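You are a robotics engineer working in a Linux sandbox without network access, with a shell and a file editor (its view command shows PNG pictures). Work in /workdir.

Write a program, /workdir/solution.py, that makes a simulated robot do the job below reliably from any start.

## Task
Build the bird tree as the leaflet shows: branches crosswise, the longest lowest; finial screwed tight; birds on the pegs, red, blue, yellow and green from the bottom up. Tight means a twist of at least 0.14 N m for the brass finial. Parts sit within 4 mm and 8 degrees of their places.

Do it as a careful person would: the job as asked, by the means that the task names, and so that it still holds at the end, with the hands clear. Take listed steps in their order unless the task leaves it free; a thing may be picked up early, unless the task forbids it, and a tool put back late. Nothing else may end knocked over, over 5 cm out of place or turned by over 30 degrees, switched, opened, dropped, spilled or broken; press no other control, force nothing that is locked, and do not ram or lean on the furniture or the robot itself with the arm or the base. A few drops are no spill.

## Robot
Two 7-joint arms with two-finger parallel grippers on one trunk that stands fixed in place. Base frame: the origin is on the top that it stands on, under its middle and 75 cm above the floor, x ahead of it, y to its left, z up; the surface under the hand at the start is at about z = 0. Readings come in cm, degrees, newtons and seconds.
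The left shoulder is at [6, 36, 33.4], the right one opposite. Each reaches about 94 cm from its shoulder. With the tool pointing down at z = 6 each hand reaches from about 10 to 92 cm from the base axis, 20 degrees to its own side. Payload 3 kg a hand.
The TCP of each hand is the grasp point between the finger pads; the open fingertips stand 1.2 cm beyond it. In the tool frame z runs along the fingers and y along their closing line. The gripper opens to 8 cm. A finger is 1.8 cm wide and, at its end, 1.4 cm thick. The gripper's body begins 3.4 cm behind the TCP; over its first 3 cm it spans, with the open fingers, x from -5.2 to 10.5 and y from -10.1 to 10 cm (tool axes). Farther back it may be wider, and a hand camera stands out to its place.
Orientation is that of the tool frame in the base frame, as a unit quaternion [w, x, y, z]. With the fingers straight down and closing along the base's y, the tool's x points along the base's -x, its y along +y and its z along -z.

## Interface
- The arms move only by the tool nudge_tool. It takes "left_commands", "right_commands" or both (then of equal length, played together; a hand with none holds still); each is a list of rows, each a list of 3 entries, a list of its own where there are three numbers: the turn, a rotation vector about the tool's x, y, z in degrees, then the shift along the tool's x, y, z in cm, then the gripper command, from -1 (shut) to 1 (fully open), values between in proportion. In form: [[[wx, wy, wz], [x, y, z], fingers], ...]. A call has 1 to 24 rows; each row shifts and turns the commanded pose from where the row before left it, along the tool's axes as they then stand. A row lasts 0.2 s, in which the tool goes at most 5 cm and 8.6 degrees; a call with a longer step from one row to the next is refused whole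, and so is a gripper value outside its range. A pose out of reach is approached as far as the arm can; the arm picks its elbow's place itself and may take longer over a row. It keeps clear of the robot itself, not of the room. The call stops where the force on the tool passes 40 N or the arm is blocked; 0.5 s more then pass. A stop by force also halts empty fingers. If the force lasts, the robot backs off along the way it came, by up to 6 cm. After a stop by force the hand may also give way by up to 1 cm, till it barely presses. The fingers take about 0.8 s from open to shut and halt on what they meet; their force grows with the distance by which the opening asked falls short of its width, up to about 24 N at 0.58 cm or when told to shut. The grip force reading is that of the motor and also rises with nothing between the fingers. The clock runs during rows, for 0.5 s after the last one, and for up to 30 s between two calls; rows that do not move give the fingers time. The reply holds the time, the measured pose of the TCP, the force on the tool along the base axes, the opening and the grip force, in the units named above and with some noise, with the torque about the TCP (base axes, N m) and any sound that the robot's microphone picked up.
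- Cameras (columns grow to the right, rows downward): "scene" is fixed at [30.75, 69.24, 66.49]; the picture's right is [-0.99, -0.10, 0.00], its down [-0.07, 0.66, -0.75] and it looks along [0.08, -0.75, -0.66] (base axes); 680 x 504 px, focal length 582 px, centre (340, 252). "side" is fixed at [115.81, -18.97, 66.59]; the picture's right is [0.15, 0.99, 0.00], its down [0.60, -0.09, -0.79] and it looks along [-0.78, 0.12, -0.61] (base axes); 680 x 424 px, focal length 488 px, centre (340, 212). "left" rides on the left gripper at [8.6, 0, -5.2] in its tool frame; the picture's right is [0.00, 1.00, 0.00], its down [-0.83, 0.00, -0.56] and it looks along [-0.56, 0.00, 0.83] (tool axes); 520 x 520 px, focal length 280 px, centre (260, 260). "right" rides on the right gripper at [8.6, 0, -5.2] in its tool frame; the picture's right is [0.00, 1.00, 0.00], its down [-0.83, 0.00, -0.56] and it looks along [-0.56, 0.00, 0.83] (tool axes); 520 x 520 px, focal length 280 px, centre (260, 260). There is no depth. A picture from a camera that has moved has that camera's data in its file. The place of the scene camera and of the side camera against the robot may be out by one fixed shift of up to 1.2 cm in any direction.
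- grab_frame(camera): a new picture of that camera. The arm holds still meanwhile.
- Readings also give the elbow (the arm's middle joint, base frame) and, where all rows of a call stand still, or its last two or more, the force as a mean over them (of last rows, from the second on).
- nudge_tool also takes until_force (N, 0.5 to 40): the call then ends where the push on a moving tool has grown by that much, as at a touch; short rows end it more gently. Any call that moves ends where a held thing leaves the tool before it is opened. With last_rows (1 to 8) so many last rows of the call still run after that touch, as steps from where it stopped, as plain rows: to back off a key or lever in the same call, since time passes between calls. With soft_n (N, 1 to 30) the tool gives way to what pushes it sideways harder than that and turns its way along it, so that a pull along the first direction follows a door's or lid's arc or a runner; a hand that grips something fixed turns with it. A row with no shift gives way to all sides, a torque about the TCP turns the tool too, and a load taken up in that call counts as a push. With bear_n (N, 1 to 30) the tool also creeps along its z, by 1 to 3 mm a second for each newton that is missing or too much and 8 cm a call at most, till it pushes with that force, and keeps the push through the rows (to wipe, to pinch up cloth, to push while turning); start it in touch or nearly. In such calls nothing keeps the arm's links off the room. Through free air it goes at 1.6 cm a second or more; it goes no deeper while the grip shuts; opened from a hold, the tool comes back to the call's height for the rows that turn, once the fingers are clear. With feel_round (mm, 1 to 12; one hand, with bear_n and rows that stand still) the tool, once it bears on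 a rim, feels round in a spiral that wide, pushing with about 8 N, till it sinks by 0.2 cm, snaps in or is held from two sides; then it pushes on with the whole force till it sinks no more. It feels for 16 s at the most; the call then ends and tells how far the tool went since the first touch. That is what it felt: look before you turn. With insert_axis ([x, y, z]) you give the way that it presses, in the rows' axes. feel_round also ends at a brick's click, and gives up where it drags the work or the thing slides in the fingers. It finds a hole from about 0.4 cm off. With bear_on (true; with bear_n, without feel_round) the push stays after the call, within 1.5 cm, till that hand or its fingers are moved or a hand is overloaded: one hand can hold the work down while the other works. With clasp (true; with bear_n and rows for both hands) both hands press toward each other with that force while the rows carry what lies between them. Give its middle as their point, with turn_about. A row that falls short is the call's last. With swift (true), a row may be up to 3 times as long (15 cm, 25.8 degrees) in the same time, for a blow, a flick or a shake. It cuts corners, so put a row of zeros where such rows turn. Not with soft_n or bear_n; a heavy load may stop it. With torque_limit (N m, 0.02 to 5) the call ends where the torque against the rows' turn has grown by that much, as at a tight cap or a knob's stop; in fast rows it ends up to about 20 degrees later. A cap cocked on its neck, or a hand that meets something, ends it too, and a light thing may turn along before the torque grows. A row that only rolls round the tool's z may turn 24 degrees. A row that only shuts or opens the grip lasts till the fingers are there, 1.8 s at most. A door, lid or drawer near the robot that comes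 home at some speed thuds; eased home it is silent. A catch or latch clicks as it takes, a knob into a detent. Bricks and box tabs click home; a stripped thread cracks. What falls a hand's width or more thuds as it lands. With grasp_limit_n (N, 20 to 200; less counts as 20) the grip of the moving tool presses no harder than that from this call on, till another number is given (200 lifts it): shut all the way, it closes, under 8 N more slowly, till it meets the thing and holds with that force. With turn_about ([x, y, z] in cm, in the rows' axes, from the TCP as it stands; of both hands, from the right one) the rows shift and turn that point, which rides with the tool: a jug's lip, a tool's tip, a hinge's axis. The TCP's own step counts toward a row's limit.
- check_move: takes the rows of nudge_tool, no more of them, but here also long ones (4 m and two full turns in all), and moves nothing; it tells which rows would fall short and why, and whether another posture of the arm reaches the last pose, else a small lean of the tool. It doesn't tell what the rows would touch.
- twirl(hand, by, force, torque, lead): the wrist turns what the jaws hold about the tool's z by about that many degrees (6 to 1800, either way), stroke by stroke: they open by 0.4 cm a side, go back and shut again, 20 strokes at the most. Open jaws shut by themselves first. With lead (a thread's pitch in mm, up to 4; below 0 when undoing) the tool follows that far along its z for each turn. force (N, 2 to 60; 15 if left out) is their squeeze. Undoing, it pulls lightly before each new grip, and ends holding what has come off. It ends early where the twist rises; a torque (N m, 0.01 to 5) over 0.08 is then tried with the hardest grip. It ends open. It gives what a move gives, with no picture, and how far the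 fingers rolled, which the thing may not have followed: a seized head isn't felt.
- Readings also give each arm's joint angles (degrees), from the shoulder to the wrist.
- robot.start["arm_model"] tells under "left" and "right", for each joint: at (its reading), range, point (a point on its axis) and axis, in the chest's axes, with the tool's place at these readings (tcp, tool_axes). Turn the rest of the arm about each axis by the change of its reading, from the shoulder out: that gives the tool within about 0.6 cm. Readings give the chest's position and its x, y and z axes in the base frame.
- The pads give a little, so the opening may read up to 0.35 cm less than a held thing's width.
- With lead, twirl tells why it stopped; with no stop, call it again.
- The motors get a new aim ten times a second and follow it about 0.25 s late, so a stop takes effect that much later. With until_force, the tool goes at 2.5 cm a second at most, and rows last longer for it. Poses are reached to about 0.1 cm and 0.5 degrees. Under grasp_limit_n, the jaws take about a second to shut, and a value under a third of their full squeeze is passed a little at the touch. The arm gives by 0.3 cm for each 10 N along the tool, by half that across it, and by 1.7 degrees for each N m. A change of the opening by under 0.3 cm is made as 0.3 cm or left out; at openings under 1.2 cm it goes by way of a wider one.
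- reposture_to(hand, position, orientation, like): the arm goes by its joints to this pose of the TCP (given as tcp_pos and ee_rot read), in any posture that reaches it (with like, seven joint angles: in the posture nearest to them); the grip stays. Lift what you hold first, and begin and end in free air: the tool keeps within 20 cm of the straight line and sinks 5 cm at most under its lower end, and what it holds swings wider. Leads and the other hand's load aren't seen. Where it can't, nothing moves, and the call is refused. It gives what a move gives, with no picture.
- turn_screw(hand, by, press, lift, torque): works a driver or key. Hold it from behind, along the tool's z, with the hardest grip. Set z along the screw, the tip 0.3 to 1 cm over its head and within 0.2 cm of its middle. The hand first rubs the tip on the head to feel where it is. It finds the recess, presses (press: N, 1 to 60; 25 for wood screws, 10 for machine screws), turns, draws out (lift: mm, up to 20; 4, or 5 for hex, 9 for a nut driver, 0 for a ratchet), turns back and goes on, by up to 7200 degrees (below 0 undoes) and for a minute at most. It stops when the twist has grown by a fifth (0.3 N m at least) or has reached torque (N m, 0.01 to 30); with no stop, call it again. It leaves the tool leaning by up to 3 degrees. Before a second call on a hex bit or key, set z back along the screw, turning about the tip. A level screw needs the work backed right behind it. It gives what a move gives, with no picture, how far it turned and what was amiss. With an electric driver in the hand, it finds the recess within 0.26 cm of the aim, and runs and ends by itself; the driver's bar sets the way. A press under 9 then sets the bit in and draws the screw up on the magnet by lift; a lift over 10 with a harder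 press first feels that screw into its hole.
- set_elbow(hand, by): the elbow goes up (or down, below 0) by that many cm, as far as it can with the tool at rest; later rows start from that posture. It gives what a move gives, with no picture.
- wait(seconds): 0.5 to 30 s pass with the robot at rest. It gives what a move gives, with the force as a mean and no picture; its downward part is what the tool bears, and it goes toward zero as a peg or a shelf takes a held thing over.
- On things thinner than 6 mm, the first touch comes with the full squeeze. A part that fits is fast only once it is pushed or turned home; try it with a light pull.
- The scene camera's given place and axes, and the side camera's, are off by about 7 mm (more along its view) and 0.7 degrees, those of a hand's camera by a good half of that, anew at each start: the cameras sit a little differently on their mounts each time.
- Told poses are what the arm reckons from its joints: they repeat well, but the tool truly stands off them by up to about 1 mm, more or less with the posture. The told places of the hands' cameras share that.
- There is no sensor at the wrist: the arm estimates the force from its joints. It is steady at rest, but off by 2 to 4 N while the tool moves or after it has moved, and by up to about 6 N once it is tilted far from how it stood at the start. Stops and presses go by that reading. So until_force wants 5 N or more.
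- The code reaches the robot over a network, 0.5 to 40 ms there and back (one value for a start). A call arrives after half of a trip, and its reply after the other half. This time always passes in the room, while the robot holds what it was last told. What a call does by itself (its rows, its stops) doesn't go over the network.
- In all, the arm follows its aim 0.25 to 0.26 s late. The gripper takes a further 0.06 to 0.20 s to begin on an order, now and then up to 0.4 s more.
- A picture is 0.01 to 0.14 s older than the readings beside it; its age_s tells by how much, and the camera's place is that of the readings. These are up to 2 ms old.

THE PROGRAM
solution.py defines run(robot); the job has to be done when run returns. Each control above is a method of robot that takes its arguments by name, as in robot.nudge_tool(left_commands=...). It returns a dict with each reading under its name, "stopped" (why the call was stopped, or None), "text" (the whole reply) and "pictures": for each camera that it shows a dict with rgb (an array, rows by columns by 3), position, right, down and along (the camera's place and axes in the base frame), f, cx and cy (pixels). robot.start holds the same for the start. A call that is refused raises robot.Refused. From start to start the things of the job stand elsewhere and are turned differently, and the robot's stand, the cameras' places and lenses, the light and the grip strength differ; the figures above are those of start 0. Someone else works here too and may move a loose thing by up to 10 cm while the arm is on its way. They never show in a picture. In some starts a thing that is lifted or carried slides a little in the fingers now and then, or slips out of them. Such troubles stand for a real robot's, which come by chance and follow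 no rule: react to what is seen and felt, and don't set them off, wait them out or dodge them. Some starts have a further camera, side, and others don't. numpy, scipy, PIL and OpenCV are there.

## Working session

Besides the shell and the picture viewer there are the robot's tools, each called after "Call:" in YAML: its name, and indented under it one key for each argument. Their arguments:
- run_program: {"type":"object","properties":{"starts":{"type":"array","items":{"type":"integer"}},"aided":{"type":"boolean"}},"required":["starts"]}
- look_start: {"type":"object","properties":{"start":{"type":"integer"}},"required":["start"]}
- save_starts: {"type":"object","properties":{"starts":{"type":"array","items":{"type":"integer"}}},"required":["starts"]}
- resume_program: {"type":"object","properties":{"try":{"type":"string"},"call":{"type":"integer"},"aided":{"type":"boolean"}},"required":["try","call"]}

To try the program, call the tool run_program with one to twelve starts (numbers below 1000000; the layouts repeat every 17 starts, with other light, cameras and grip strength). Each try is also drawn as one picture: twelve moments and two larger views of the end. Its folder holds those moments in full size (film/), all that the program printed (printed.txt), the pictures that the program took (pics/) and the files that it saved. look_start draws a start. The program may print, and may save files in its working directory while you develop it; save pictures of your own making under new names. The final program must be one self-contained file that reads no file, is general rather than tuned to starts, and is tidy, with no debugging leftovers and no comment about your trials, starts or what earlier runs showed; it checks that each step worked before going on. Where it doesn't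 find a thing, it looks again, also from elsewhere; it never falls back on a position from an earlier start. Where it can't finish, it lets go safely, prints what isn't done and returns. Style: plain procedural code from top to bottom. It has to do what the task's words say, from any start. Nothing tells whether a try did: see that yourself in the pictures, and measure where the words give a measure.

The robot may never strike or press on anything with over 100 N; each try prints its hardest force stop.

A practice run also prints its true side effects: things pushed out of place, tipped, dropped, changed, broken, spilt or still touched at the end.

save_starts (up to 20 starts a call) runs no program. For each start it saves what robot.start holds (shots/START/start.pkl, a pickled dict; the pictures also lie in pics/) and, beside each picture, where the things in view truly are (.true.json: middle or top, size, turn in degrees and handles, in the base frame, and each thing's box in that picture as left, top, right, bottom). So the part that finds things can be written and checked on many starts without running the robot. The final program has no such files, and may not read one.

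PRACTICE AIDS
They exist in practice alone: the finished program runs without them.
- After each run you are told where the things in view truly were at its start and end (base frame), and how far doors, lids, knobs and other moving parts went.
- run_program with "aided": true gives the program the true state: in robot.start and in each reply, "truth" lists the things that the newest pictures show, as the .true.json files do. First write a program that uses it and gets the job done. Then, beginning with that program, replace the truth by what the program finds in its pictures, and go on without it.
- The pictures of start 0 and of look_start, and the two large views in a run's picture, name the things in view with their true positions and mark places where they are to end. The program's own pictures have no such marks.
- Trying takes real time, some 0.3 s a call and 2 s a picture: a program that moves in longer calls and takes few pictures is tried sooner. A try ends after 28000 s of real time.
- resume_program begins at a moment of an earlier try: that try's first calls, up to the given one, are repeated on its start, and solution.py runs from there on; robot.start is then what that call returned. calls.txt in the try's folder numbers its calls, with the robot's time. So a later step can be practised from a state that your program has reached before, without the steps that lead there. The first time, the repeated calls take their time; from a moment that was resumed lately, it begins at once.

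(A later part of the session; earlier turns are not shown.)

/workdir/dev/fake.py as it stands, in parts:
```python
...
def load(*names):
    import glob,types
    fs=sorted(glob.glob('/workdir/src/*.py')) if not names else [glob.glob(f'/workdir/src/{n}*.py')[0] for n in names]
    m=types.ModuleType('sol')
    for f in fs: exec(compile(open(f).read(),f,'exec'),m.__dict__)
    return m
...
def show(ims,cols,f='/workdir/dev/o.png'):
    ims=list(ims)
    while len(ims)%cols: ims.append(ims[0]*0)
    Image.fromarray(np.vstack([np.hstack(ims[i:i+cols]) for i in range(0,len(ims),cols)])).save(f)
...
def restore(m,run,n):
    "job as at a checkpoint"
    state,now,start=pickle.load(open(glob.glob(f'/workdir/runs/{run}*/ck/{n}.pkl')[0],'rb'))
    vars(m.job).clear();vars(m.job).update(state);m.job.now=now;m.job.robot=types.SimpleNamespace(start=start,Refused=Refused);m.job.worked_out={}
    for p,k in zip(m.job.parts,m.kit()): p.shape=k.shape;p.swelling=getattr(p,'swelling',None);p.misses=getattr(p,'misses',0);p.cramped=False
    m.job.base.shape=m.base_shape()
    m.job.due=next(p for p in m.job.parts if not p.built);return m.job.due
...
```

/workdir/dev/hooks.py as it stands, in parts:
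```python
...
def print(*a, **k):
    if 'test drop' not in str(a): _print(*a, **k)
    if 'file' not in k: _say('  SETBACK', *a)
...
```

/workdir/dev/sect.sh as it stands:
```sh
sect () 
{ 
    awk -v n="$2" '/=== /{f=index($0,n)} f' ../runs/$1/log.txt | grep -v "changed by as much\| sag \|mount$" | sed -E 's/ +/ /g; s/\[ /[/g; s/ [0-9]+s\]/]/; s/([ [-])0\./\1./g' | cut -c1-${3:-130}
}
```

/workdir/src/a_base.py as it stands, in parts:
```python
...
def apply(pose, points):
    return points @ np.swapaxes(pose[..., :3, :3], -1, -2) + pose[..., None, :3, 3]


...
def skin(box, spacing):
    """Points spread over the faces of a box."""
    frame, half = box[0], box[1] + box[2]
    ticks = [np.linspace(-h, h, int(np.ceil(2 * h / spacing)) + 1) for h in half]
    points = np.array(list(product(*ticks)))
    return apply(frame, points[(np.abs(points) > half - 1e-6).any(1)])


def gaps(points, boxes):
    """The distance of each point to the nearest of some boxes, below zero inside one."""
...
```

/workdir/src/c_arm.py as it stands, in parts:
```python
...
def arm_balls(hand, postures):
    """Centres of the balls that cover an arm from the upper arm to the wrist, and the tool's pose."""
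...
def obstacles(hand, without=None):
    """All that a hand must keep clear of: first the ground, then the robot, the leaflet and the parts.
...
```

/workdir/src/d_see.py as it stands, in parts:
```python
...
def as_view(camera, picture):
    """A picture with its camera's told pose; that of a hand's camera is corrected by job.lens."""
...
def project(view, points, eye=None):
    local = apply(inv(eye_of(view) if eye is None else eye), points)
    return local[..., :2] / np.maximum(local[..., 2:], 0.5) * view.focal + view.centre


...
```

Call:
run_program:
  starts: [69,70,71,72,73,74,75,76,77,78,79,80]

```text
start 69: the program ran to its end; ended at 1095 s after 624 calls; force stops 0; side effects: none; picture: runs/023_start69/film.png
truly, at the start (base frame, cm): square tree stem middle [41.7, -44.0, 2.5], turned -103.0 degrees; wooden spacer middle [68.6, 2.6, 1.4], turned -96.0 degrees; perching bird middle [43.0, -0.5, 3.1], turned -18.0 degrees; perching bird middle [49.2, 9.9, 3.1], turned 157.0 degrees; perching bird middle [58.6, 17.4, 3.1], turned 49.0 degrees; wooden spacer middle [58.4, 1.5, 2.8], turned -32.0 degrees; long branch middle [52.3, -41.5, 2.2], turned 90.0 degrees; perching bird middle [65.8, -1.8, 3.1], turned -89.0 degrees; longest branch middle [47.0, -47.0, 2.2], turned 90.0 degrees; wooden spacer middle [69.7, 18.1, 1.4], turned 90.0 degrees; perching bird middle [57.8, 7.7, 3.1], turned -150.0 degrees; perching bird middle [47.6, 24.8, 3.1], turned 45.0 degrees; perching bird middle [35.7, 20.1, 1.9], turned -60.0 degrees; wooden spacer middle [52.7, 19.2, 2.8], turned 35.0 degrees; shortest branch middle [63.6, -34.7, 2.2], turned 90.0 degrees; perching bird middle [69.3, -7.6, 1.9], turned -180.0 degrees
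truly, at the end (base frame, cm): square tree stem middle [52.5, -16.9, 11.8], turned -91.0 degrees; wooden spacer middle [52.5, -16.8, 9.8], turned -48.0 degrees; perching bird middle [51.8, -27.3, 10.0], turned 90.0 degrees; perching bird middle [52.3, -6.7, 10.0], turned 90.0 degrees; perching bird middle [60.9, -17.0, 14.2], turned 91.0 degrees; wooden spacer middle [52.5, -16.9, 18.1], turned -59.0 degrees; long branch middle [52.5, -16.9, 12.3], turned 179.0 degrees; perching bird middle [43.2, -16.8, 14.2], turned 89.0 degrees; longest branch middle [52.5, -17.0, 8.1], turned -91.0 degrees; wooden spacer middle [52.5, -17.0, 5.6], turned 39.0 degrees; perching bird middle [52.1, -10.5, 18.4], turned 89.0 degrees; perching bird middle [52.0, -23.2, 18.4], turned 91.0 degrees; perching bird middle [56.9, -17.0, 22.6], turned 90.0 degrees; wooden spacer middle [52.5, -16.9, 14.0], turned 1.0 degrees; shortest branch middle [52.5, -16.9, 20.7], turned 179.0 degrees; perching bird middle [47.3, -16.9, 22.6], turned 90.0 degrees
The bird tree is built.

start 70: the program ran to its end; ended at 846 s after 476 calls; force stops 0; side effects: none; picture: runs/023_start70/film.png
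truly, at the start (base frame, cm): square tree stem middle [41.7, -44.0, 2.5], turned -87.0 degrees; wooden spacer middle [59.5, -1.9, 2.8], turned -103.0 degrees; perching bird middle [34.2, 4.4, 1.1], turned 93.0 degrees; perching bird middle [51.6, 9.3, 3.1], turned 115.0 degrees; perching bird middle [70.6, 15.2, 1.1], turned -107.0 degrees; wooden spacer middle [64.6, 6.0, 2.8], turned -10.0 degrees; long branch middle [52.3, -41.5, 2.2], turned 90.0 degrees; perching bird middle [48.6, 2.2, 3.1], turned -8.0 degrees; longest branch middle [47.0, -47.0, 2.2], turned 90.0 degrees; wooden spacer middle [39.8, 21.9, 2.8], turned -14.0 degrees; perching bird middle [69.4, -3.7, 1.9], turned -17.0 degrees; perching bird middle [50.1, 19.2, 3.1], turned 134.0 degrees; perching bird middle [37.6, 8.1, 1.9], turned -165.0 degrees; wooden spacer middle [44.1, 11.7, 2.8], turned 26.0 degrees; shortest branch middle [67.8, -40.4, 1.9], turned -169.0 degrees; perching bird middle [61.9, -11.6, 3.1], turned -107.0 degrees
truly, at the end (base frame, cm): square tree stem middle [52.5, -17.0, 11.8], turned 89.0 degrees; wooden spacer middle [52.5, -17.0, 5.6], turned -68.0 degrees; perching bird middle [34.2, 4.4, 1.1], turned 93.0 degrees; perching bird middle [51.6, 9.3, 3.1], turned 115.0 degrees; perching bird middle [70.6, 15.2, 1.1], turned -107.0 degrees; wooden spacer middle [52.5, -16.9, 14.0], turned 47.0 degrees; long branch middle [52.5, -17.0, 12.3], turned -1.0 degrees; perching bird middle [48.6, 2.2, 3.1], turned -8.0 degrees; longest branch middle [52.5, -17.0, 8.1], turned -91.0 degrees; wooden spacer middle [52.6, -17.0, 18.1], turned -51.0 degrees; perching bird middle [69.4, -3.7, 1.9], turned -17.0 degrees; perching bird middle [50.1, 19.2, 3.1], turned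 134.0 degrees; perching bird middle [37.6, 8.1, 1.9], turned -165.0 degrees; wooden spacer middle [52.5, -16.9, 9.8], turned -39.0 degrees; shortest branch middle [52.5, -17.0, 20.7], turned 179.0 degrees; perching bird middle [61.9, -11.6, 3.1], turned -107.0 degrees
stem: it cannot go on as it is held
stem: it would not go on
20 cm branch: it lies otherwise than it did
20 cm branch: it lies otherwise than it did
Giving up: the finial does not screw down tight.
Not done: finial, first red bird, second red bird, first blue bird, second blue bird, first yellow bird, second yellow bird, first green bird, second green bird.

start 71: the program ran to its end; ended at 1297 s after 786 calls; force stops 0; side effects: none; picture: runs/023_start71/film.png
truly, at the start (base frame, cm): square tree stem middle [41.7, -44.0, 2.5], turned -102.0 degrees; wooden spacer middle [58.6, -2.9, 2.8], turned -91.0 degrees; perching bird middle [70.0, 4.1, 1.9], turned -9.0 degrees; perching bird middle [51.6, 9.3, 3.1], turned 115.0 degrees; perching bird middle [43.9, 24.7, 3.1], turned -55.0 degrees; wooden spacer middle [65.5, -13.0, 2.8], turned -151.0 degrees; long branch middle [52.3, -41.5, 2.2], turned 90.0 degrees; perching bird middle [69.2, -5.6, 1.9], turned -74.0 degrees; longest branch middle [47.0, -47.0, 2.2], turned 90.0 degrees; wooden spacer middle [55.2, 23.7, 2.8], turned -8.0 degrees; perching bird middle [59.3, 4.9, 3.1], turned -147.0 degrees; perching bird middle [57.3, 17.3, 3.1], turned 31.0 degrees; perching bird middle [35.0, 6.0, 1.1], turned 126.0 degrees; wooden spacer middle [37.1, 18.2, 2.1], turned -146.0 degrees; shortest branch middle [65.6, -20.2, 2.2], turned -25.0 degrees; perching bird middle [68.7, 9.2, 1.9], turned 101.0 degrees
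truly, at the end (base frame, cm): square tree stem middle [52.5, -17.0, 11.8], turned 90.0 degrees; wooden spacer middle [52.6, -17.0, 9.8], turned -56.0 degrees; perching bird middle [52.3, -6.7, 10.0], turned 90.0 degrees; perching bird middle [51.9, -27.2, 10.0], turned 90.0 degrees; perching bird middle [60.9, -17.0, 14.2], turned 90.0 degrees; wooden spacer middle [52.5, -17.0, 14.0], turned -122.0 degrees; long branch middle [52.5, -17.0, 12.3], turned 180.0 degrees; perching bird middle [43.3, -16.9, 14.2], turned 90.0 degrees; longest branch middle [52.5, -17.0, 8.1], turned -91.0 degrees; wooden spacer middle [52.5, -17.0, 18.1], turned -70.0 degrees; perching bird middle [52.0, -23.4, 18.4], turned 90.0 degrees; perching bird middle [52.1, -10.6, 18.4], turned 88.0 degrees; perching bird middle [47.4, -17.0, 22.6], turned 91.0 degrees; wooden spacer middle [52.5, -17.0, 5.6], turned -98.0 degrees; shortest branch middle [52.5, -17.0, 20.7], turned 0.0 degrees; perching bird middle [56.9, -17.0, 22.6], turned 91.0 degrees
stem: it lies otherwise than it did
stem: it lies otherwise than it did
stem: it lies otherwise than it did
stem: it lies otherwise than it did
stem: it lies otherwise than it did
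stem: it would not go on
spacer 4: it is not where it was
The bird tree is built.

start 72: the program ran to its end; ended at 1082 s after 624 calls; force stops 0; side effects: none; picture: runs/023_start72/film.png
truly, at the start (base frame, cm): square tree stem middle [41.7, -44.0, 2.5], turned -83.0 degrees; wooden spacer middle [69.2, -9.5, 1.6], turned -99.0 degrees; perching bird middle [50.2, -1.1, 3.1], turned 39.0 degrees; perching bird middle [51.6, 9.3, 3.1], turned 115.0 degrees; perching bird middle [39.8, 15.0, 3.1], turned 39.0 degrees; wooden spacer middle [64.4, 5.1, 2.8], turned 4.0 degrees; long branch middle [52.3, -41.5, 2.2], turned 90.0 degrees; perching bird middle [55.9, 3.4, 3.1], turned 133.0 degrees; longest branch middle [47.0, -47.0, 2.2], turned 90.0 degrees; wooden spacer middle [68.1, 11.3, 1.6], turned 130.0 degrees; perching bird middle [41.9, 0.6, 3.1], turned 133.0 degrees; perching bird middle [57.9, 21.1, 3.1], turned 81.0 degrees; perching bird middle [34.2, 10.9, 1.9], turned -139.0 degrees; wooden spacer middle [49.1, 22.6, 2.8], turned 157.0 degrees; shortest branch middle [68.7, -23.0, 1.0], turned -100.0 degrees; perching bird middle [60.7, -2.6, 3.1], turned -31.0 degrees
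truly, at the end (base frame, cm): square tree stem middle [52.5, -17.0, 11.8], turned -91.0 degrees; wooden spacer middle [52.5, -17.0, 9.8], turned -36.0 degrees; perching bird middle [52.3, -6.7, 10.0], turned 90.0 degrees; perching bird middle [51.9, -27.4, 10.0], turned 89.0 degrees; perching bird middle [43.2, -16.8, 14.2], turned 89.0 degrees; wooden spacer middle [52.5, -17.0, 18.1], turned -2.0 degrees; long branch middle [52.4, -17.0, 12.3], turned 179.0 degrees; perching bird middle [60.8, -17.2, 14.2], turned 90.0 degrees; longest branch middle [52.5, -17.0, 8.1], turned -91.0 degrees; wooden spacer middle [52.4, -17.1, 14.0], turned 128.0 degrees; perching bird middle [51.8, -23.5, 18.4], turned 89.0 degrees; perching bird middle [52.2, -10.7, 18.4], turned 89.0 degrees; perching bird middle [47.2, -17.1, 22.6], turned 90.0 degrees; wooden spacer middle [52.5, -17.0, 5.6], turned 66.0 degrees; shortest branch middle [52.4, -17.1, 20.7], turned -1.0 degrees; perching bird middle [56.8, -17.2, 22.6], turned 90.0 degrees
second yellow bird: the jaws closed to 2.9 cm instead of 3.5 cm
The bird tree is built.

start 73: the program ran to its end; ended at 1184 s after 684 calls; force stops 0; side effects: none; picture: runs/023_start73/film.png
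truly, at the start (base frame, cm): square tree stem middle [41.7, -44.0, 2.5], turned -85.0 degrees; wooden spacer middle [67.5, -10.3, 1.6], turned 63.0 degrees; perching bird middle [43.0, 0.0, 3.1], turned -120.0 degrees; perching bird middle [37.1, 9.3, 1.9], turned -167.0 degrees; perching bird middle [49.1, 15.2, 3.1], turned -79.0 degrees; wooden spacer middle [65.2, 5.4, 2.8], turned 87.0 degrees; long branch middle [52.3, -41.5, 2.2], turned 90.0 degrees; perching bird middle [69.4, -0.7, 1.9], turned 116.0 degrees; longest branch middle [47.0, -47.0, 2.2], turned 90.0 degrees; wooden spacer middle [37.6, 18.1, 1.6], turned 111.0 degrees; perching bird middle [63.1, -1.9, 3.1], turned 158.0 degrees; perching bird middle [48.6, 25.9, 3.1], turned -47.0 degrees; perching bird middle [51.0, 9.8, 3.1], turned -84.0 degrees; wooden spacer middle [68.9, 12.4, 1.4], turned 94.0 degrees; shortest branch middle [69.0, -43.0, 1.0], turned 75.0 degrees; perching bird middle [57.2, 2.7, 3.1], turned 73.0 degrees
truly, at the end (base frame, cm): square tree stem middle [52.5, -17.0, 11.8], turned -91.0 degrees; wooden spacer middle [52.5, -17.0, 18.1], turned 39.0 degrees; perching bird middle [51.9, -27.2, 10.0], turned 90.0 degrees; perching bird middle [52.3, -6.7, 10.0], turned 89.0 degrees; perching bird middle [43.3, -16.7, 14.2], turned 90.0 degrees; wooden spacer middle [52.5, -17.0, 9.8], turned 64.0 degrees; long branch middle [52.5, -17.0, 12.3], turned -2.0 degrees; perching bird middle [60.9, -17.3, 14.2], turned 89.0 degrees; longest branch middle [52.5, -17.0, 8.1], turned -91.0 degrees; wooden spacer middle [52.5, -17.0, 14.0], turned 108.0 degrees; perching bird middle [51.9, -23.3, 18.4], turned 90.0 degrees; perching bird middle [52.3, -10.6, 18.4],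 turned 90.0 degrees; perching bird middle [56.9, -17.1, 22.6], turned 90.0 degrees; wooden spacer middle [52.5, -17.0, 5.6], turned 157.0 degrees; shortest branch middle [52.5, -17.0, 20.7], turned -1.0 degrees; perching bird middle [47.3, -16.9, 22.6], turned 90.0 degrees
23 cm branch: stopped in row 3 (right hand): the held thing left the tool; the commanded pose is now the measured one
20 cm branch: stopped in row 4 (right hand): the held thing left the tool; the commanded pose is now the measured one
second red bird: the jaws closed to 2.9 cm instead of 3.5 cm
second yellow bird: the jaws closed to 2.9 cm instead of 3.5 cm
The bird tree is built.

start 74: the program ran to its end; ended at 1124 s after 644 calls; force stops 0; side effects: none; picture: runs/023_start74/film.png
truly, at the start (base frame, cm): square tree stem middle [41.7, -44.0, 2.5], turned -79.0 degrees; wooden spacer middle [68.5, -0.6, 1.6], turned 52.0 degrees; perching bird middle [61.3, -3.9, 3.1], turned 3.0 degrees; perching bird middle [51.6, 9.3, 3.1], turned 115.0 degrees; perching bird middle [40.5, 24.7, 3.1], turned -91.0 degrees; wooden spacer middle [58.4, 6.8, 2.8], turned -101.0 degrees; long branch middle [52.3, -41.5, 2.2], turned 90.0 degrees; perching bird middle [51.6, 2.9, 3.1], turned 103.0 degrees; longest branch middle [47.0, -47.0, 2.2], turned 90.0 degrees; wooden spacer middle [44.9, 19.1, 2.8], turned -84.0 degrees; perching bird middle [42.3, 4.7, 3.1], turned 69.0 degrees; perching bird middle [46.1, 12.5, 3.1], turned -161.0 degrees; perching bird middle [36.1, 10.3, 1.9], turned -178.0 degrees; wooden spacer middle [51.1, 22.0, 2.8], turned -3.0 degrees; shortest branch middle [65.2, -40.7, 2.2], turned -80.0 degrees; perching bird middle [69.7, -10.6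, 1.6], turned 111.0 degrees
truly, at the end (base frame, cm): square tree stem middle [52.6, -16.9, 11.8], turned 89.0 degrees; wooden spacer middle [52.5, -16.9, 14.0], turned 111.0 degrees; perching bird middle [52.4, -6.7, 10.0], turned 90.0 degrees; perching bird middle [51.8, -27.3, 10.0], turned 91.0 degrees; perching bird middle [43.4, -16.7, 14.2], turned 90.0 degrees; wooden spacer middle [52.6, -16.9, 18.1], turned -83.0 degrees; long branch middle [52.6, -16.9, 12.3], turned -2.0 degrees; perching bird middle [60.9, -17.2, 14.2], turned 90.0 degrees; longest branch middle [52.5, -17.0, 8.1], turned -92.0 degrees; wooden spacer middle [52.6, -17.0, 9.8], turned -39.0 degrees; perching bird middle [52.3, -10.5, 18.4], turned 90.0 degrees; perching bird middle [52.0, -23.2, 18.4], turned 90.0 degrees; perching bird middle [47.5, -16.8, 22.6], turned 90.0 degrees; wooden spacer middle [52.5, -17.0, 5.6], turned 40.0 degrees; shortest branch middle [52.6, -16.9, 20.7], turned -1.0 degrees; perching bird middle [56.9, -17.0, 22.6], turned 91.0 degrees
The bird tree is built.

start 75: the program ran to its end; ended at 1133 s after 651 calls; force stops 0; side effects: none; picture: runs/023_start75/film.png
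truly, at the start (base frame, cm): square tree stem middle [41.7, -44.0, 2.5], turned -95.0 degrees; wooden spacer middle [60.4, 4.8, 2.8], turned 113.0 degrees; perching bird middle [69.4, 7.0, 1.9], turned -51.0 degrees; perching bird middle [49.6, 9.0, 3.1], turned -99.0 degrees; perching bird middle [64.3, 23.3, 3.1], turned 165.0 degrees; wooden spacer middle [69.3, -10.0, 1.6], turned 86.0 degrees; long branch middle [52.3, -41.5, 2.2], turned 90.0 degrees; perching bird middle [60.6, -0.6, 3.1], turned -130.0 degrees; longest branch middle [47.0, -47.0, 2.2], turned 90.0 degrees; wooden spacer middle [55.1, 21.9, 2.8], turned -160.0 degrees; perching bird middle [36.7, 4.5, 1.9], turned 168.0 degrees; perching bird middle [57.4, 11.6, 3.1], turned 61.0 degrees; perching bird middle [34.0, 8.1, 1.7], turned -64.0 degrees; wooden spacer middle [44.3, 23.1, 2.8], turned 105.0 degrees; shortest branch middle [68.5, -37.9, 1.6], turned -64.0 degrees; perching bird middle [51.8, -3.1, 3.1], turned 29.0 degrees
truly, at the end (base frame, cm): square tree stem middle [52.5, -17.0, 11.8], turned -91.0 degrees; wooden spacer middle [52.5, -17.0, 5.6], turned 23.0 degrees; perching bird middle [52.6, -6.7, 10.0], turned 92.0 degrees; perching bird middle [51.5, -27.2, 10.0], turned 90.0 degrees; perching bird middle [43.3, -16.8, 14.2], turned 89.0 degrees; wooden spacer middle [52.5, -16.9, 18.1], turned 148.0 degrees; long branch middle [52.5, -17.0, 12.3], turned 179.0 degrees; perching bird middle [60.8, -17.2, 14.2], turned 89.0 degrees; longest branch middle [52.5, -17.0, 8.1], turned -93.0 degrees; wooden spacer middle [52.5, -17.0, 14.0], turned 110.0 degrees; perching bird middle [51.9, -23.2, 18.4], turned 91.0 degrees; perching bird middle [52.2, -10.6, 18.4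], turned 90.0 degrees; perching bird middle [56.8, -17.0, 22.6], turned 91.0 degrees; wooden spacer middle [52.5, -17.0, 9.8], turned 139.0 degrees; shortest branch middle [52.5, -16.9, 20.7], turned -1.0 degrees; perching bird middle [47.3, -16.9, 22.6], turned 90.0 degrees
23 cm branch: it lies otherwise than it did
12 cm branch: there is no room to take it
The bird tree is built.

start 76: the program ran to its end; ended at 1222 s after 691 calls; force stops 0; side effects: none; picture: runs/023_start76/film.png
truly, at the start (base frame, cm): square tree stem middle [41.7, -44.0, 2.5], turned -102.0 degrees; wooden spacer middle [65.2, -5.1, 2.8], turned -163.0 degrees; perching bird middle [67.4, -11.1, 1.9], turned 37.0 degrees; perching bird middle [36.5, 9.1, 1.9], turned 129.0 degrees; perching bird middle [52.3, 24.7, 3.1], turned -172.0 degrees; wooden spacer middle [65.8, 0.8, 2.8], turned -80.0 degrees; long branch middle [52.3, -41.5, 2.2], turned 90.0 degrees; perching bird middle [59.7, -1.7, 3.1], turned -102.0 degrees; longest branch middle [47.0, -47.0, 2.2], turned 90.0 degrees; wooden spacer middle [61.9, 15.0, 2.8], turned -156.0 degrees; perching bird middle [43.7, 3.3, 3.1], turned 41.0 degrees; perching bird middle [63.0, 22.2, 3.1], turned 112.0 degrees; perching bird middle [43.6, 9.6, 3.1], turned 79.0 degrees; wooden spacer middle [56.4, 18.7, 2.8], turned 86.0 degrees; shortest branch middle [65.8, -28.1, 2.2], turned 145.0 degrees; perching bird middle [57.1, 9.5, 3.1], turned -69.0 degrees
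truly, at the end (base frame, cm): square tree stem middle [52.5, -17.0, 11.8], turned -91.0 degrees; wooden spacer middle [52.6, -17.0, 14.0], turned -169.0 degrees; perching bird middle [52.3, -6.7, 10.0], turned 90.0 degrees; perching bird middle [51.9, -27.3, 10.0], turned 90.0 degrees; perching bird middle [43.2, -17.0, 14.2], turned 91.0 degrees; wooden spacer middle [52.5, -17.0, 18.1], turned -110.0 degrees; long branch middle [52.5, -17.0, 12.3], turned 180.0 degrees; perching bird middle [60.8, -17.1, 14.2], turned 89.0 degrees; longest branch middle [52.5, -17.0, 8.1], turned -91.0 degrees; wooden spacer middle [52.6, -17.0, 9.8], turned -91.0 degrees; perching bird middle [52.0, -23.5, 18.4], turned 93.0 degrees; perching bird middle [52.1, -10.7, 18.4], turned 90.0 degrees; perching bird middle [47.3, -16.9, 22.6], turned 90.0 degrees; wooden spacer middle [52.5, -17.0, 5.6], turned 28.0 degrees; shortest branch middle [52.5, -17.0, 20.7], turned 179.0 degrees; perching bird middle [56.8, -17.0, 22.6], turned 90.0 degrees
12 cm branch: it lies otherwise than it did
second yellow bird: the jaws closed to 2.9 cm instead of 3.5 cm
second yellow bird: the jaws closed to 2.9 cm instead of 3.5 cm
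second yellow bird: the jaws closed to 2.9 cm instead of 3.5 cm
The bird tree is built.

start 77: the program ran to its end; ended at 1203 s after 660 calls; force stops 0; side effects: none; picture: runs/023_start77/film.png
truly, at the start (base frame, cm): square tree stem middle [41.7, -44.0, 2.5], turned -79.0 degrees; wooden spacer middle [69.6, -6.7, 1.4], turned -107.0 degrees; perching bird middle [43.6, -3.3, 3.1], turned 65.0 degrees; perching bird middle [50.2, 25.8, 3.1], turned -173.0 degrees; perching bird middle [42.7, 17.8, 3.1], turned -165.0 degrees; wooden spacer middle [68.4, 8.0, 1.4], turned -88.0 degrees; long branch middle [52.3, -41.5, 2.2], turned 90.0 degrees; perching bird middle [58.5, -0.9, 3.1], turned -171.0 degrees; longest branch middle [47.0, -47.0, 2.2], turned 90.0 degrees; wooden spacer middle [45.3, 25.0, 2.8], turned -21.0 degrees; perching bird middle [43.7, 3.3, 3.1], turned 41.0 degrees; perching bird middle [69.6, 22.3, 1.9], turned -170.0 degrees; perching bird middle [33.8, 9.7, 1.4], turned -86.0 degrees; wooden spacer middle [56.5, 17.0, 2.8], turned -168.0 degrees; shortest branch middle [62.0, -29.5, 2.2], turned -13.0 degrees; perching bird middle [67.8, -14.6, 1.9], turned 169.0 degrees
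truly, at the end (base frame, cm): square tree stem middle [52.5, -17.0, 11.8], turned -90.0 degrees; wooden spacer middle [52.5, -17.0, 5.6], turned 18.0 degrees; perching bird middle [52.0, -27.3, 10.0], turned 90.0 degrees; perching bird middle [52.3, -6.7, 10.0], turned 89.0 degrees; perching bird middle [61.0, -17.1, 14.2], turned 89.0 degrees; wooden spacer middle [52.5, -17.0, 9.8], turned -35.0 degrees; long branch middle [52.6, -17.0, 12.3], turned 180.0 degrees; perching bird middle [43.4, -16.9, 14.2], turned 90.0 degrees; longest branch middle [52.5, -17.0, 8.1], turned -91.0 degrees; wooden spacer middle [52.5, -17.0, 18.1], turned -106.0 degrees; perching bird middle [52.2, -10.6, 18.4], turned 89.0 degrees; perching bird middle [52.1, -23.4, 18.4], turned 91.0 degrees; perching bird middle [47.4, -16.9, 22.6], turned 90.0 degrees; wooden spacer middle [52.5, -16.9, 14.0], turned 130.0 degrees; shortest branch middle [52.6, -17.0, 20.7], turned 0.0 degrees; perching bird middle [56.9, -17.0, 22.6], turned 90.0 degrees
The bird tree is built.

start 78: the program ran to its end; ended at 1149 s after 649 calls; force stops 0; side effects: none; picture: runs/023_start78/film.png
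truly, at the start (base frame, cm): square tree stem middle [41.7, -44.0, 2.5], turned -93.0 degrees; wooden spacer middle [69.8, 5.1, 1.4], turned -79.0 degrees; perching bird middle [62.0, -1.0, 3.1], turned -25.0 degrees; perching bird middle [35.3, 17.8, 1.9], turned -65.0 degrees; perching bird middle [60.8, 12.2, 3.1], turned -146.0 degrees; wooden spacer middle [62.9, -12.5, 2.8], turned 11.0 degrees; long branch middle [52.3, -41.5, 2.2], turned 90.0 degrees; perching bird middle [47.1, 3.6, 3.1], turned 90.0 degrees; longest branch middle [47.0, -47.0, 2.2], turned 90.0 degrees; wooden spacer middle [67.5, 17.3, 1.6], turned -94.0 degrees; perching bird middle [70.2, 10.0, 1.1], turned -132.0 degrees; perching bird middle [54.3, 19.3, 3.1], turned -148.0 degrees; perching bird middle [49.9, 10.7, 3.1], turned 2.0 degrees; wooden spacer middle [46.9, 24.8, 2.8], turned 108.0 degrees; shortest branch middle [67.7, -45.1, 1.4], turned -91.0 degrees; perching bird middle [69.5, -4.8, 1.9], turned 65.0 degrees
truly, at the end (base frame, cm): square tree stem middle [52.5, -17.0, 11.8], turned -91.0 degrees; wooden spacer middle [52.5, -17.0, 5.6], turned -112.0 degrees; perching bird middle [52.5, -6.7, 10.0], turned 90.0 degrees; perching bird middle [51.7, -27.3, 10.0], turned 90.0 degrees; perching bird middle [60.8, -17.2, 14.2], turned 92.0 degrees; wooden spacer middle [52.5, -17.0, 18.1], turned 61.0 degrees; long branch middle [52.5, -17.0, 12.3], turned 178.0 degrees; perching bird middle [43.3, -16.7, 14.2], turned 91.0 degrees; longest branch middle [52.5, -17.0, 8.1], turned -92.0 degrees; wooden spacer middle [52.5, -17.0, 14.0], turned 179.0 degrees; perching bird middle [51.9, -23.4, 18.4], turned 89.0 degrees; perching bird middle [52.3, -10.6,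 18.4], turned 89.0 degrees; perching bird middle [56.8, -17.1, 22.6], turned 90.0 degrees; wooden spacer middle [52.5, -16.9, 9.8], turned 32.0 degrees; shortest branch middle [52.5, -17.0, 20.7], turned -1.0 degrees; perching bird middle [47.3, -17.0, 22.6], turned 92.0 degrees
The bird tree is built.

start 79: the program ran to its end; ended at 1136 s after 641 calls; force stops 0; side effects: none; picture: runs/023_start79/film.png
truly, at the start (base frame, cm): square tree stem middle [41.7, -44.0, 2.5], turned -99.0 degrees; wooden spacer middle [67.7, 8.9, 1.4], turned -86.0 degrees; perching bird middle [43.6, -3.3, 3.1], turned 65.0 degrees; perching bird middle [51.6, 9.3, 3.1], turned 115.0 degrees; perching bird middle [65.8, 14.5, 3.1], turned -34.0 degrees; wooden spacer middle [36.2, 3.4, 2.0], turned 85.0 degrees; long branch middle [52.3, -41.5, 2.2], turned 90.0 degrees; perching bird middle [61.8, -6.7, 3.1], turned -5.0 degrees; longest branch middle [47.0, -47.0, 2.2], turned 90.0 degrees; wooden spacer middle [64.0, 23.3, 2.8], turned 151.0 degrees; perching bird middle [62.9, 1.4, 3.1], turned 24.0 degrees; perching bird middle [42.9, 25.6, 3.1], turned -69.0 degrees; perching bird middle [35.6, 12.4, 1.9], turned -84.0 degrees; wooden spacer middle [45.7, 19.2, 2.8], turned -6.0 degrees; shortest branch middle [33.9, -50.0, 1.0], turned 127.0 degrees; perching bird middle [52.0, 2.0, 3.1], turned 102.0 degrees
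truly, at the end (base frame, cm): square tree stem middle [52.5, -17.0, 11.8], turned 89.0 degrees; wooden spacer middle [52.4, -17.0, 5.6], turned 84.0 degrees; perching bird middle [52.3, -6.6, 10.0], turned 91.0 degrees; perching bird middle [51.8, -27.2, 10.0], turned 90.0 degrees; perching bird middle [60.9, -17.2, 14.2], turned 89.0 degrees; wooden spacer middle [52.5, -16.9, 9.8], turned -132.0 degrees; long branch middle [52.5, -17.0, 12.3], turned 179.0 degrees; perching bird middle [43.3, -16.8, 14.2], turned 90.0 degrees; longest branch middle [52.5, -17.0, 8.1], turned -91.0 degrees; wooden spacer middle [52.5, -17.0, 14.0], turned 88.0 degrees; perching bird middle [52.2, -10.5, 18.4], turned 89.0 degrees; perching bird middle [51.9, -23.3, 18.4], turned 91.0 degrees; perching bird middle [47.4, -16.9, 22.6], turned 89.0 degrees; wooden spacer middle [52.5, -17.0, 18.1], turned -48.0 degrees; shortest branch middle [52.5, -16.9, 20.7], turned 179.0 degrees; perching bird middle [56.9, -17.1, 22.6], turned 91.0 degrees
spacer 1: it lies otherwise than it did
The bird tree is built.

start 80: the program ran to its end; ended at 1084 s after 627 calls; force stops 0; side effects: none; picture: runs/023_start80/film.png
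truly, at the start (base frame, cm): square tree stem middle [41.7, -44.0, 2.5], turned -66.0 degrees; wooden spacer middle [63.3, -12.4, 2.8], turned -69.0 degrees; perching bird middle [49.4, 5.5, 3.1], turned -24.0 degrees; perching bird middle [48.3, 26.5, 3.1], turned -54.0 degrees; perching bird middle [40.9, 23.3, 3.1], turned 91.0 degrees; wooden spacer middle [70.1, -10.0, 1.6], turned 131.0 degrees; long branch middle [52.3, -41.5, 2.2], turned 90.0 degrees; perching bird middle [67.7, 3.8, 1.9], turned -16.0 degrees; longest branch middle [47.0, -47.0, 2.2], turned 90.0 degrees; wooden spacer middle [57.4, 22.5, 2.8], turned -102.0 degrees; perching bird middle [70.3, -1.1, 1.1], turned -134.0 degrees; perching bird middle [40.9, 17.2, 3.1], turned -169.0 degrees; perching bird middle [39.4, 10.6, 3.1], turned -29.0 degrees; wooden spacer middle [68.3, 20.2, 1.6], turned -84.0 degrees; shortest branch middle [64.8, -44.4, 2.2], turned -109.0 degrees; perching bird middle [51.8, -3.1, 3.1], turned 29.0 degrees
truly, at the end (base frame, cm): square tree stem middle [52.5, -17.0, 11.8], turned -90.0 degrees; wooden spacer middle [52.5, -17.0, 14.0], turned -38.0 degrees; perching bird middle [52.0, -27.3, 10.0], turned 90.0 degrees; perching bird middle [52.2, -6.7, 10.0], turned 90.0 degrees; perching bird middle [60.9, -17.1, 14.2], turned 92.0 degrees; wooden spacer middle [52.5, -17.0, 9.8], turned -170.0 degrees; long branch middle [52.5, -16.9, 12.3], turned 179.0 degrees; perching bird middle [43.3, -16.8, 14.2], turned 90.0 degrees; longest branch middle [52.5, -17.0, 8.1], turned -90.0 degrees; wooden spacer middle [52.5, -17.0, 5.6], turned -46.0 degrees; perching bird middle [52.1, -23.4, 18.4], turned 88.0 degrees; perching bird middle [52.2, -10.6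, 18.4], turned 89.0 degrees; perching bird middle [47.4, -16.9, 22.6], turned 91.0 degrees; wooden spacer middle [52.5, -17.0, 18.1], turned -180.0 degrees; shortest branch middle [52.6, -17.0, 20.7], turned 180.0 degrees; perching bird middle [56.9, -16.9, 22.6], turned 90.0 degrees
first yellow bird: the jaws closed to 2.7 cm instead of 3.5 cm
The bird tree is built.
```

```bash
cd /workdir/dev; . ./sect.sh; sect 023_start70 "finial" 190 | grep -v "! twirl" | head -50; grep -h "leant\|struck" ../runs/023*/log.txt | head; echo; sect 023_start69 "finial" 190 | grep "twirl" | head
```

```text
[435] === finial [15.29 8.2 . ] lean 0 real 1109
[435] grasp left w2.4 g0.3 (15.3 8.2 1.5 h15 t0 r0) [1s]
[441] refit finial q0.82/0.82 moved [-.09 -.01 . ] rot 0 
[441] grasp left w2.4 g5.8 (15.2 8.2 2.6 h15 t0 r-0) [2s]
[444] feel (15.2 8.2 2.6 h15 t0 r-0) short .00 off [-. -.01 .02] F [1.0, -.2, 1.5] w4.22
[447] in hand q0.81 w2.24 d[.03 -.02 .02] r[-.22 .83 -.04] 
[447] seat (0.1 .0 23.6 h30 t1 r-0) drop .0
[452] in hand q0.86 w2.24 d[-.02 -. .03] r[.25 .03 -.07] 
[452] mate q0.63 d[-.03 -.06 -.01] r[.34 -.23 .5 ] 
[452] seat (0.1 -.0 23.6 h45 t1 r-0) drop .0
[456] feel (0.1 -.0 24.0 h45 t1 r-0) short .00 off [-.02 -.04 .16] F [.3, .6, 2.6] w2.24
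[457] in hand q0.83 w2.24 d[.01 -. -. ] r[.2 .14 -.15] 
[458] feel (0.1 -.0 23.6 h45 t1 r-0) short .00 off [.02 -.08 .55] F [-.1, 1.3, 9.1] w2.24
[458] screw_tight
[459] twirl 720 time: 712.5
left_tcp_pos: [52.55, -16.96, 24.03]
left_ee_rot | None 24.15 [52.55, -16.96, 24.03] 3.58
[460] twirl 720 time: 761.9
left_tcp_pos: [52.51, -16.91, 23.91]
left_ee_rot | None 24.03 [52.51, -16.91, 23.91] 3.56
[461] twirl 720 time: 815.2
left_tcp_pos: [52.53, -17.04, 25.13]
left_ee_rot | the grip shut on nothing 23.91 [52.53, -17.04, 25.13] .0
[462] twirl 720 time: 817.2
left_tcp_pos: [52.53, -17.04, 25.14]
left_ee_rot | the jaws are shut, and hold nothing 25.13 [52.53, -17.04, 25.14] .0
[463] twirl -1800 time: 819.3
left_tcp_pos: [52.53, -17.04, 25.14]
left_ee_rot | the jaws are shut, and hold nothing 25.14 [52.53, -17.04, 25.14] .0
[464] twirl 720 time: 821.3
left_tcp_pos: [52.53, -17.04, 25.14]
left_ee_rot | the jaws are shut, and hold nothing 25.14 [52.53, -17.04, 25.14] .0
[465] twirl -90.0 time: 823.4
left_tcp_pos: [52.53, -17.04, 25.14]
left_ee_rot | the jaws are shut, and hold nothing 25.14 [52.53, -17.04, 25.14] .0
[466] twirl 720 time: 825.4
left_tcp_pos: [52.53, -17.04, 25.14]
left_ee_rot | the jaws are shut, and hold nothing 25.14 [52.53, -17.04, 25.14] .0
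[467] twirl -90.0 time: 827.5
left_tcp_pos: [52.53, -17.04, 25.14]
left_ee_rot | the jaws are shut, and hold nothing 25.14 [52.53, -17.04, 25.14] .0
[468] twirl 720 time: 829.5
left_tcp_pos: [52.53, -17.04, 25.14]
left_ee_rot | the jaws are shut, and hold nothing 25.14 [52.53, -17.04, 25.14] .0
[469] twirl -90.0 time: 831.5
left_tcp_pos: [52.53, -17.04, 25.14]
left_ee_rot | the jaws are shut, and hold nothing 25.14 [52.53, -17.04, 25.14] .0
[470] twirl 720 time: 833.6
left_tcp_pos: [52.53, -17.04, 25.14]
left_ee_rot | the jaws are shut, and hold nothing 25.14 [52.53, -17.04, 25.14] .0
[122 202s]    ! reposture_to  ['the left forearm leant on something, up to 7 N']
[394 772s]    ! reposture_to  ['the right upper arm leant on something, up to 4 N']
[112 184s]    ! reposture_to  ['the left forearm leant on something, up to 4 N']
[436 802s]    ! nudge_tool  ['the right upper arm leant on something, up to 6 N']
[115 182s]    ! reposture_to  ['the left forearm leant on something, up to 10 N']
[120 195s]    ! reposture_to stopped (left hand): the arm was blocked; the commanded pose is now the measured one ['the left forearm leant on something, up to 50 N']
[125 203s]    ! reposture_to  ['the left forearm leant on something, up to 5 N']
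[488 910s]    ! nudge_tool  ['the right upper arm leant on something, up to 14 N']

[357] twirl 720 time: 601.6
[357] ! twirl ['fingers rolled: 720.0']
[358] twirl 720 time: 653.8
[358] ! twirl ['fingers rolled: 720.0']
[359] twirl 720 time: 706.7
[359] ! twirl ['fingers rolled: 720.0']
[360] twirl 720 time: 719.9
[360] ! twirl the twist at the wrist rose to the torque asked for ['fingers rolled: 12.0', 'stopped: the twist at the wrist rose to the torque asked for']
```

```bash
cd /workdir/dev; for f in $(grep -l "leant" ../runs/023*/log.txt); do echo "## $f"; grep -B3 "leant" $f | grep -v "changed by\|^--" | sed -E 's/ +/ /g; s/\[ /[/g; s/ [0-9]+s\]/]/; s/([ [-])0\./\1./g' | cut -c1-130; done; ls ../runs/023_start71/pics | head -3
```

```text
## ../runs/023_start69/log.txt
[113] feel (0.1 .2 21.6 h-121 t-81 r-0) short .00 off [-.02 .02 -.12] F [1.5, -.3, -.9] w2.69
[114] in hand q0.75 w2.69 d[-. . -.] r[-.1 -.04 .13] 
[116] feel (0.1 .3 9.6 h-121 t-81 r-0) short .00 off [.07 .12 -.17] F [.3, .2, -1.3] w2.69
[122] ! reposture_to ['the left forearm leant on something, up to 7 N']
[391] seated True q0.60 d[.01 -.06 .07] r[.34 -.15 -.44] 
[391] === second red bird [-9.58 16.14 1.2 ] lean 0 real 1821
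[391] grasp right w2.8 g0.3 (-9.9 15.9 2.9 h34 t-30 r0) [2s]
[394] ! reposture_to ['the right upper arm leant on something, up to 4 N']
## ../runs/023_start72/log.txt
[106] feel (-.5 .1 22.6 h1 t-52 r0) short .00 off [-.04 .01 -.03] F [-.9, -.1, -1.5] w2.73
[107] in hand q0.66 w2.73 d[-.01 . -. ] r[-.15 -.41 -.27] 
[109] feel (-.5 .1 13.6 h1 t-52 r0) short .00 off [-. .03 -.09] F [-1.1, .2, .3] w2.73
[112] ! reposture_to ['the left forearm leant on something, up to 4 N']
[431] seated True q0.74 d[-.12 -. .05] r[.59 -.68 -.44] 
[431] === second blue bird [-12.5 31.78 1.2 ] lean 0 real 1805
[431] grasp right w2.8 g0.3 (-12.6 32.0 3.0 h-72 t-38 r0) [6s]
[436] ! nudge_tool ['the right upper arm leant on something, up to 6 N']
## ../runs/023_start74/log.txt
[106] feel (0.2 .4 22.6 h-119 t-52 r-1) short .00 off [.04 .04 -.04] F [-2.4, 1.3, .1] w2.95
[107] in hand q0.71 w2.95 d[-.01 . . ] r[.07 -.27 .07] 
[109] feel (0.2 .3 13.6 h-119 t-52 r-1) short .00 off [.24 .1 -.07] F [-2.2, 2.1, .5] w2.95
[115] ! reposture_to ['the left forearm leant on something, up to 10 N']
## ../runs/023_start76/log.txt
[113] feel (-.0 -.0 22.2 h0 t-52 r-0) short .00 off [-.04 -.06 -.02] F [-.9, 1.2, .1] w2.78
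[114] in hand q0.74 w2.78 d[.01 -. -.01] r[-.04 -.08 .06] 
[116] feel (0.0 .0 13.2 h0 t-52 r-0) short .00 off [-.17 -.06 -.03] F [1.3, 1.4, .6] w2.78
[120] ! reposture_to stopped (left hand): the arm was blocked; the commanded pose is now the measured one ['the left forearm leant
[125] ! reposture_to ['the left forearm leant on something, up to 5 N']
[482] feel (-3.9 38.0 3.1 h-173 t-7 r0) short .00 off [.07 .04 . ] F [.3, -2.3, .3] w2.53
[484] put_down done None 
[484] grasp right w2.8 g0.3 (-4.3 38.1 3.0 h-23 t-38 r0) [3s]
[488] ! nudge_tool ['the right upper arm leant on something, up to 14 N']
000_left.json
000_left.png
000_right.json
```

```bash
cd /workdir; cp solution.py dev/solution_023.py; cat > solution.py <<'E'
def run(robot):
    r=robot.grab_frame(camera='scene')
    print(r['left_joint angles'],r['left_tcp_pos'],r['right_joint angles'])
    try: robot.grab_frame(camera='side')
    except robot.Refused: pass
E
grep "=== \|mount" runs/023_start76/log.txt | head -5
```

```text
[59 74s] === stem [-10.83 -37.03   2.37] lean 90 real 229
[70 120s]   mount
[93 150s] === spacer 1 [ 4.05 35.68  1.2 ] lean 0 real 342
[104 169s]   mount
[126 205s] === 23 cm branch [ -5.52 -29.98   1.21] lean 1 real 435
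```

Call:
resume_program:
  try: "023_start76"
  call: 120

```text
start 76: the program crashed; ended at 196 s after 1 calls; force stops 0; side effects: none; picture: runs/024_start76/film.png
truly, at the start (base frame, cm): square tree stem middle [41.7, -44.0, 2.5], turned -102.0 degrees; wooden spacer middle [65.2, -5.1, 2.8], turned -163.0 degrees; perching bird middle [67.4, -11.1, 1.9], turned 37.0 degrees; perching bird middle [36.5, 9.1, 1.9], turned 129.0 degrees; perching bird middle [52.3, 24.7, 3.1], turned -172.0 degrees; wooden spacer middle [65.8, 0.8, 2.8], turned -80.0 degrees; long branch middle [52.3, -41.5, 2.2], turned 90.0 degrees; perching bird middle [59.7, -1.7, 3.1], turned -102.0 degrees; longest branch middle [47.0, -47.0, 2.2], turned 90.0 degrees; wooden spacer middle [61.9, 15.0, 2.8], turned -156.0 degrees; perching bird middle [43.7, 3.3, 3.1], turned 41.0 degrees; perching bird middle [63.0, 22.2, 3.1], turned 112.0 degrees; perching bird middle [43.6, 9.6, 3.1], turned 79.0 degrees; wooden spacer middle [56.4, 18.7, 2.8], turned 86.0 degrees; shortest branch middle [65.8, -28.1, 2.2], turned 145.0 degrees; perching bird middle [57.1, 9.5, 3.1], turned -69.0 degrees
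truly, at the end (base frame, cm): square tree stem middle [52.5, -17.0, 11.8], turned -90.0 degrees; wooden spacer middle [65.2, -5.1, 2.8], turned -163.0 degrees; perching bird middle [67.4, -11.1, 1.9], turned 37.0 degrees; perching bird middle [36.5, 9.1, 1.9], turned 129.0 degrees; perching bird middle [52.3, 24.7, 3.1], turned -172.0 degrees; wooden spacer middle [65.8, 0.8, 2.8], turned -80.0 degrees; long branch middle [52.3, -41.5, 2.2], turned 90.0 degrees; perching bird middle [59.7, -1.7, 3.1], turned -102.0 degrees; longest branch middle [47.0, -47.0, 2.2], turned 90.0 degrees; wooden spacer middle [61.9, 15.0, 2.8], turned -156.0 degrees; perching bird middle [43.7, 3.3, 3.1], turned 41.0 degrees; perching bird middle [63.0, 22.2, 3.1], turned 112.0 degrees; perching bird middle [43.6, 9.6, 3.1], turned 79.0 degrees; wooden spacer middle [52.5, -17.0, 5.6], turned 28.0 degrees; shortest branch middle [65.8, -28.1, 2.2], turned 145.0 degrees; perching bird middle [57.1, 9.5, 3.1], turned -69.0 degrees
Traceback (most recent call last):
  File "solution.py", line 3, in run
    print(r['left_joint angles'],r['left_tcp_pos'],r['right_joint angles'])
          ~^^^^^^^^^^^^^^^^^^^^^
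KeyError: 'left_joint angles'
```

```bash
cd /workdir; cat > solution.py <<'E'
def run(robot):
    r=robot.wait(seconds=0.5)
    print(r['left_joint angles'],r['left_tcp_pos'],r['right_joint angles'])
    robot.grab_frame(camera='scene')
    try: robot.grab_frame(camera='side')
    except robot.Refused: pass
E
```

```text
(no output)
```

Call:
resume_program:
  try: "023_start76"
  call: 120

```text
start 76: the program ran to its end; ended at 197 s after 3 calls; force stops 0; side effects: none; picture: runs/025_start76/film.png
truly, at the start (base frame, cm): square tree stem middle [41.7, -44.0, 2.5], turned -102.0 degrees; wooden spacer middle [65.2, -5.1, 2.8], turned -163.0 degrees; perching bird middle [67.4, -11.1, 1.9], turned 37.0 degrees; perching bird middle [36.5, 9.1, 1.9], turned 129.0 degrees; perching bird middle [52.3, 24.7, 3.1], turned -172.0 degrees; wooden spacer middle [65.8, 0.8, 2.8], turned -80.0 degrees; long branch middle [52.3, -41.5, 2.2], turned 90.0 degrees; perching bird middle [59.7, -1.7, 3.1], turned -102.0 degrees; longest branch middle [47.0, -47.0, 2.2], turned 90.0 degrees; wooden spacer middle [61.9, 15.0, 2.8], turned -156.0 degrees; perching bird middle [43.7, 3.3, 3.1], turned 41.0 degrees; perching bird middle [63.0, 22.2, 3.1], turned 112.0 degrees; perching bird middle [43.6, 9.6, 3.1], turned 79.0 degrees; wooden spacer middle [56.4, 18.7, 2.8], turned 86.0 degrees; shortest branch middle [65.8, -28.1, 2.2], turned 145.0 degrees; perching bird middle [57.1, 9.5, 3.1], turned -69.0 degrees
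truly, at the end (base frame, cm): square tree stem middle [52.5, -17.0, 11.8], turned -90.0 degrees; wooden spacer middle [65.2, -5.1, 2.8], turned -163.0 degrees; perching bird middle [67.4, -11.1, 1.9], turned 37.0 degrees; perching bird middle [36.5, 9.1, 1.9], turned 129.0 degrees; perching bird middle [52.3, 24.7, 3.1], turned -172.0 degrees; wooden spacer middle [65.8, 0.8, 2.8], turned -80.0 degrees; long branch middle [52.3, -41.5, 2.2], turned 90.0 degrees; perching bird middle [59.7, -1.7, 3.1], turned -102.0 degrees; longest branch middle [47.0, -47.0, 2.2], turned 90.0 degrees; wooden spacer middle [61.9, 15.0, 2.8], turned -156.0 degrees; perching bird middle [43.7, 3.3, 3.1], turned 41.0 degrees; perching bird middle [63.0, 22.2, 3.1], turned 112.0 degrees; perching bird middle [43.6, 9.6, 3.1], turned 79.0 degrees; wooden spacer middle [52.5, -17.0, 5.6], turned 28.0 degrees; shortest branch middle [65.8, -28.1, 2.2], turned 145.0 degrees; perching bird middle [57.1, 9.5, 3.1], turned -69.0 degrees
[65.9, 37.6, 1.7, 93.2, -56.2, 64.2, -55.9] [43.26, -21.83, 17.11] [-9.7, -42.7, -0.7, 141.1, -0.4, 81.7, -10.1]
```

```bash
cd /workdir/dev; cat > t1.py <<'E'
from fake import *
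np.set_printoptions(precision=1,suppress=True,linewidth=200)
m=load();J=m.job
part=restore(m,'023_start76',104);J.moving='left'
Q=np.array([[65.9, 37.6, 1.7, 93.2, -56.2, 64.2, -55.9]])
c,t=m.arm_balls('left',Q); print(m.gaps(c,J.leaflet)-m.ARM_RADII); print(m.gaps(c,m.obstacles('left'))-m.ARM_RADII)
print(m.apply(np.linalg.inv(J.leaflet[0][0]),c[-1]),J.leaflet[0][1], (np.linalg.inv(J.site)@J.leaflet[0][0])[:3,3]);print(c[0])
ims=[]
for f in sorted(glob.glob('/workdir/runs/025_start76/pics/*s[ci][ed]*.png'))[-2:]:
    p=json.load(open(f[:-4]+'.json'));p['rgb']=np.array(Image.open(f).convert('RGB'))
    v=m.as_view('scene',p);im=cv2.resize(p['rgb'],None,fx=2,fy=2,interpolation=cv2.INTER_CUBIC)
    for x,r in zip(c[0],m.ARM_RADII):
        px=m.project(v,x[None])[0]*2;d=m.apply(np.linalg.inv(v.told),x[None])[0,2]
        cv2.circle(im,tuple(int(a) for a in px),int(2*r*v.focal/d),(255,0,0),1)
    for q in m.project(v,m.skin(J.leaflet[0],3))*2: cv2.circle(im,tuple(int(a) for a in q),1,(0,200,0),-1)
    x,y=(m.project(v,c[0,7:8])[0]*2).astype(int);im=np.pad(im,((400,400),(400,400),(0,0)));ims.append(im[y+50:y+750,x+50:x+750])
show(ims,2)
E
OMP_NUM_THREADS=1 python t1.py
```

```text
[[28.7 20.4 21.9 16.2 20.7 17.1 12.6  5.9  4.8  4.5  2.8]]
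[[11.1  7.5  9.4 12.  15.2 10.9  5.6  5.9  4.8  4.5  2.8]]
[[12.4 37.6 46.4]
 [11.9 31.5 40.8]
 [16.3 22.  40.7]
 [15.4 15.6 34.4]
 [21.8  8.5 30.8]
 [21.1  2.8 25.2]
 [20.4 -2.9 19.6]
 [13.3 -0.7 18.3]
 [12.5 -4.5 16.3]
 [11.6 -8.4 14.3]
 [10.4 -9.8 18.9]] [ 1.6 21.4 15.8] [-25.5  -1.9  12.1]
[[ 13.9  18.4  58.4]
 [ 16.3  12.3  53.4]
 [ 20.3   2.9  55.5]
 [ 22.8  -3.4  49.6]
 [ 30.3 -10.5  49.7]
 [ 32.6 -16.1  44.4]
 [ 34.8 -21.7  39.2]
 [ 29.3 -19.6  34.6]
 [ 29.7 -23.5  32.4]
 [ 30.  -27.3  30.3]
 [ 26.6 -28.7  33.7]]
```

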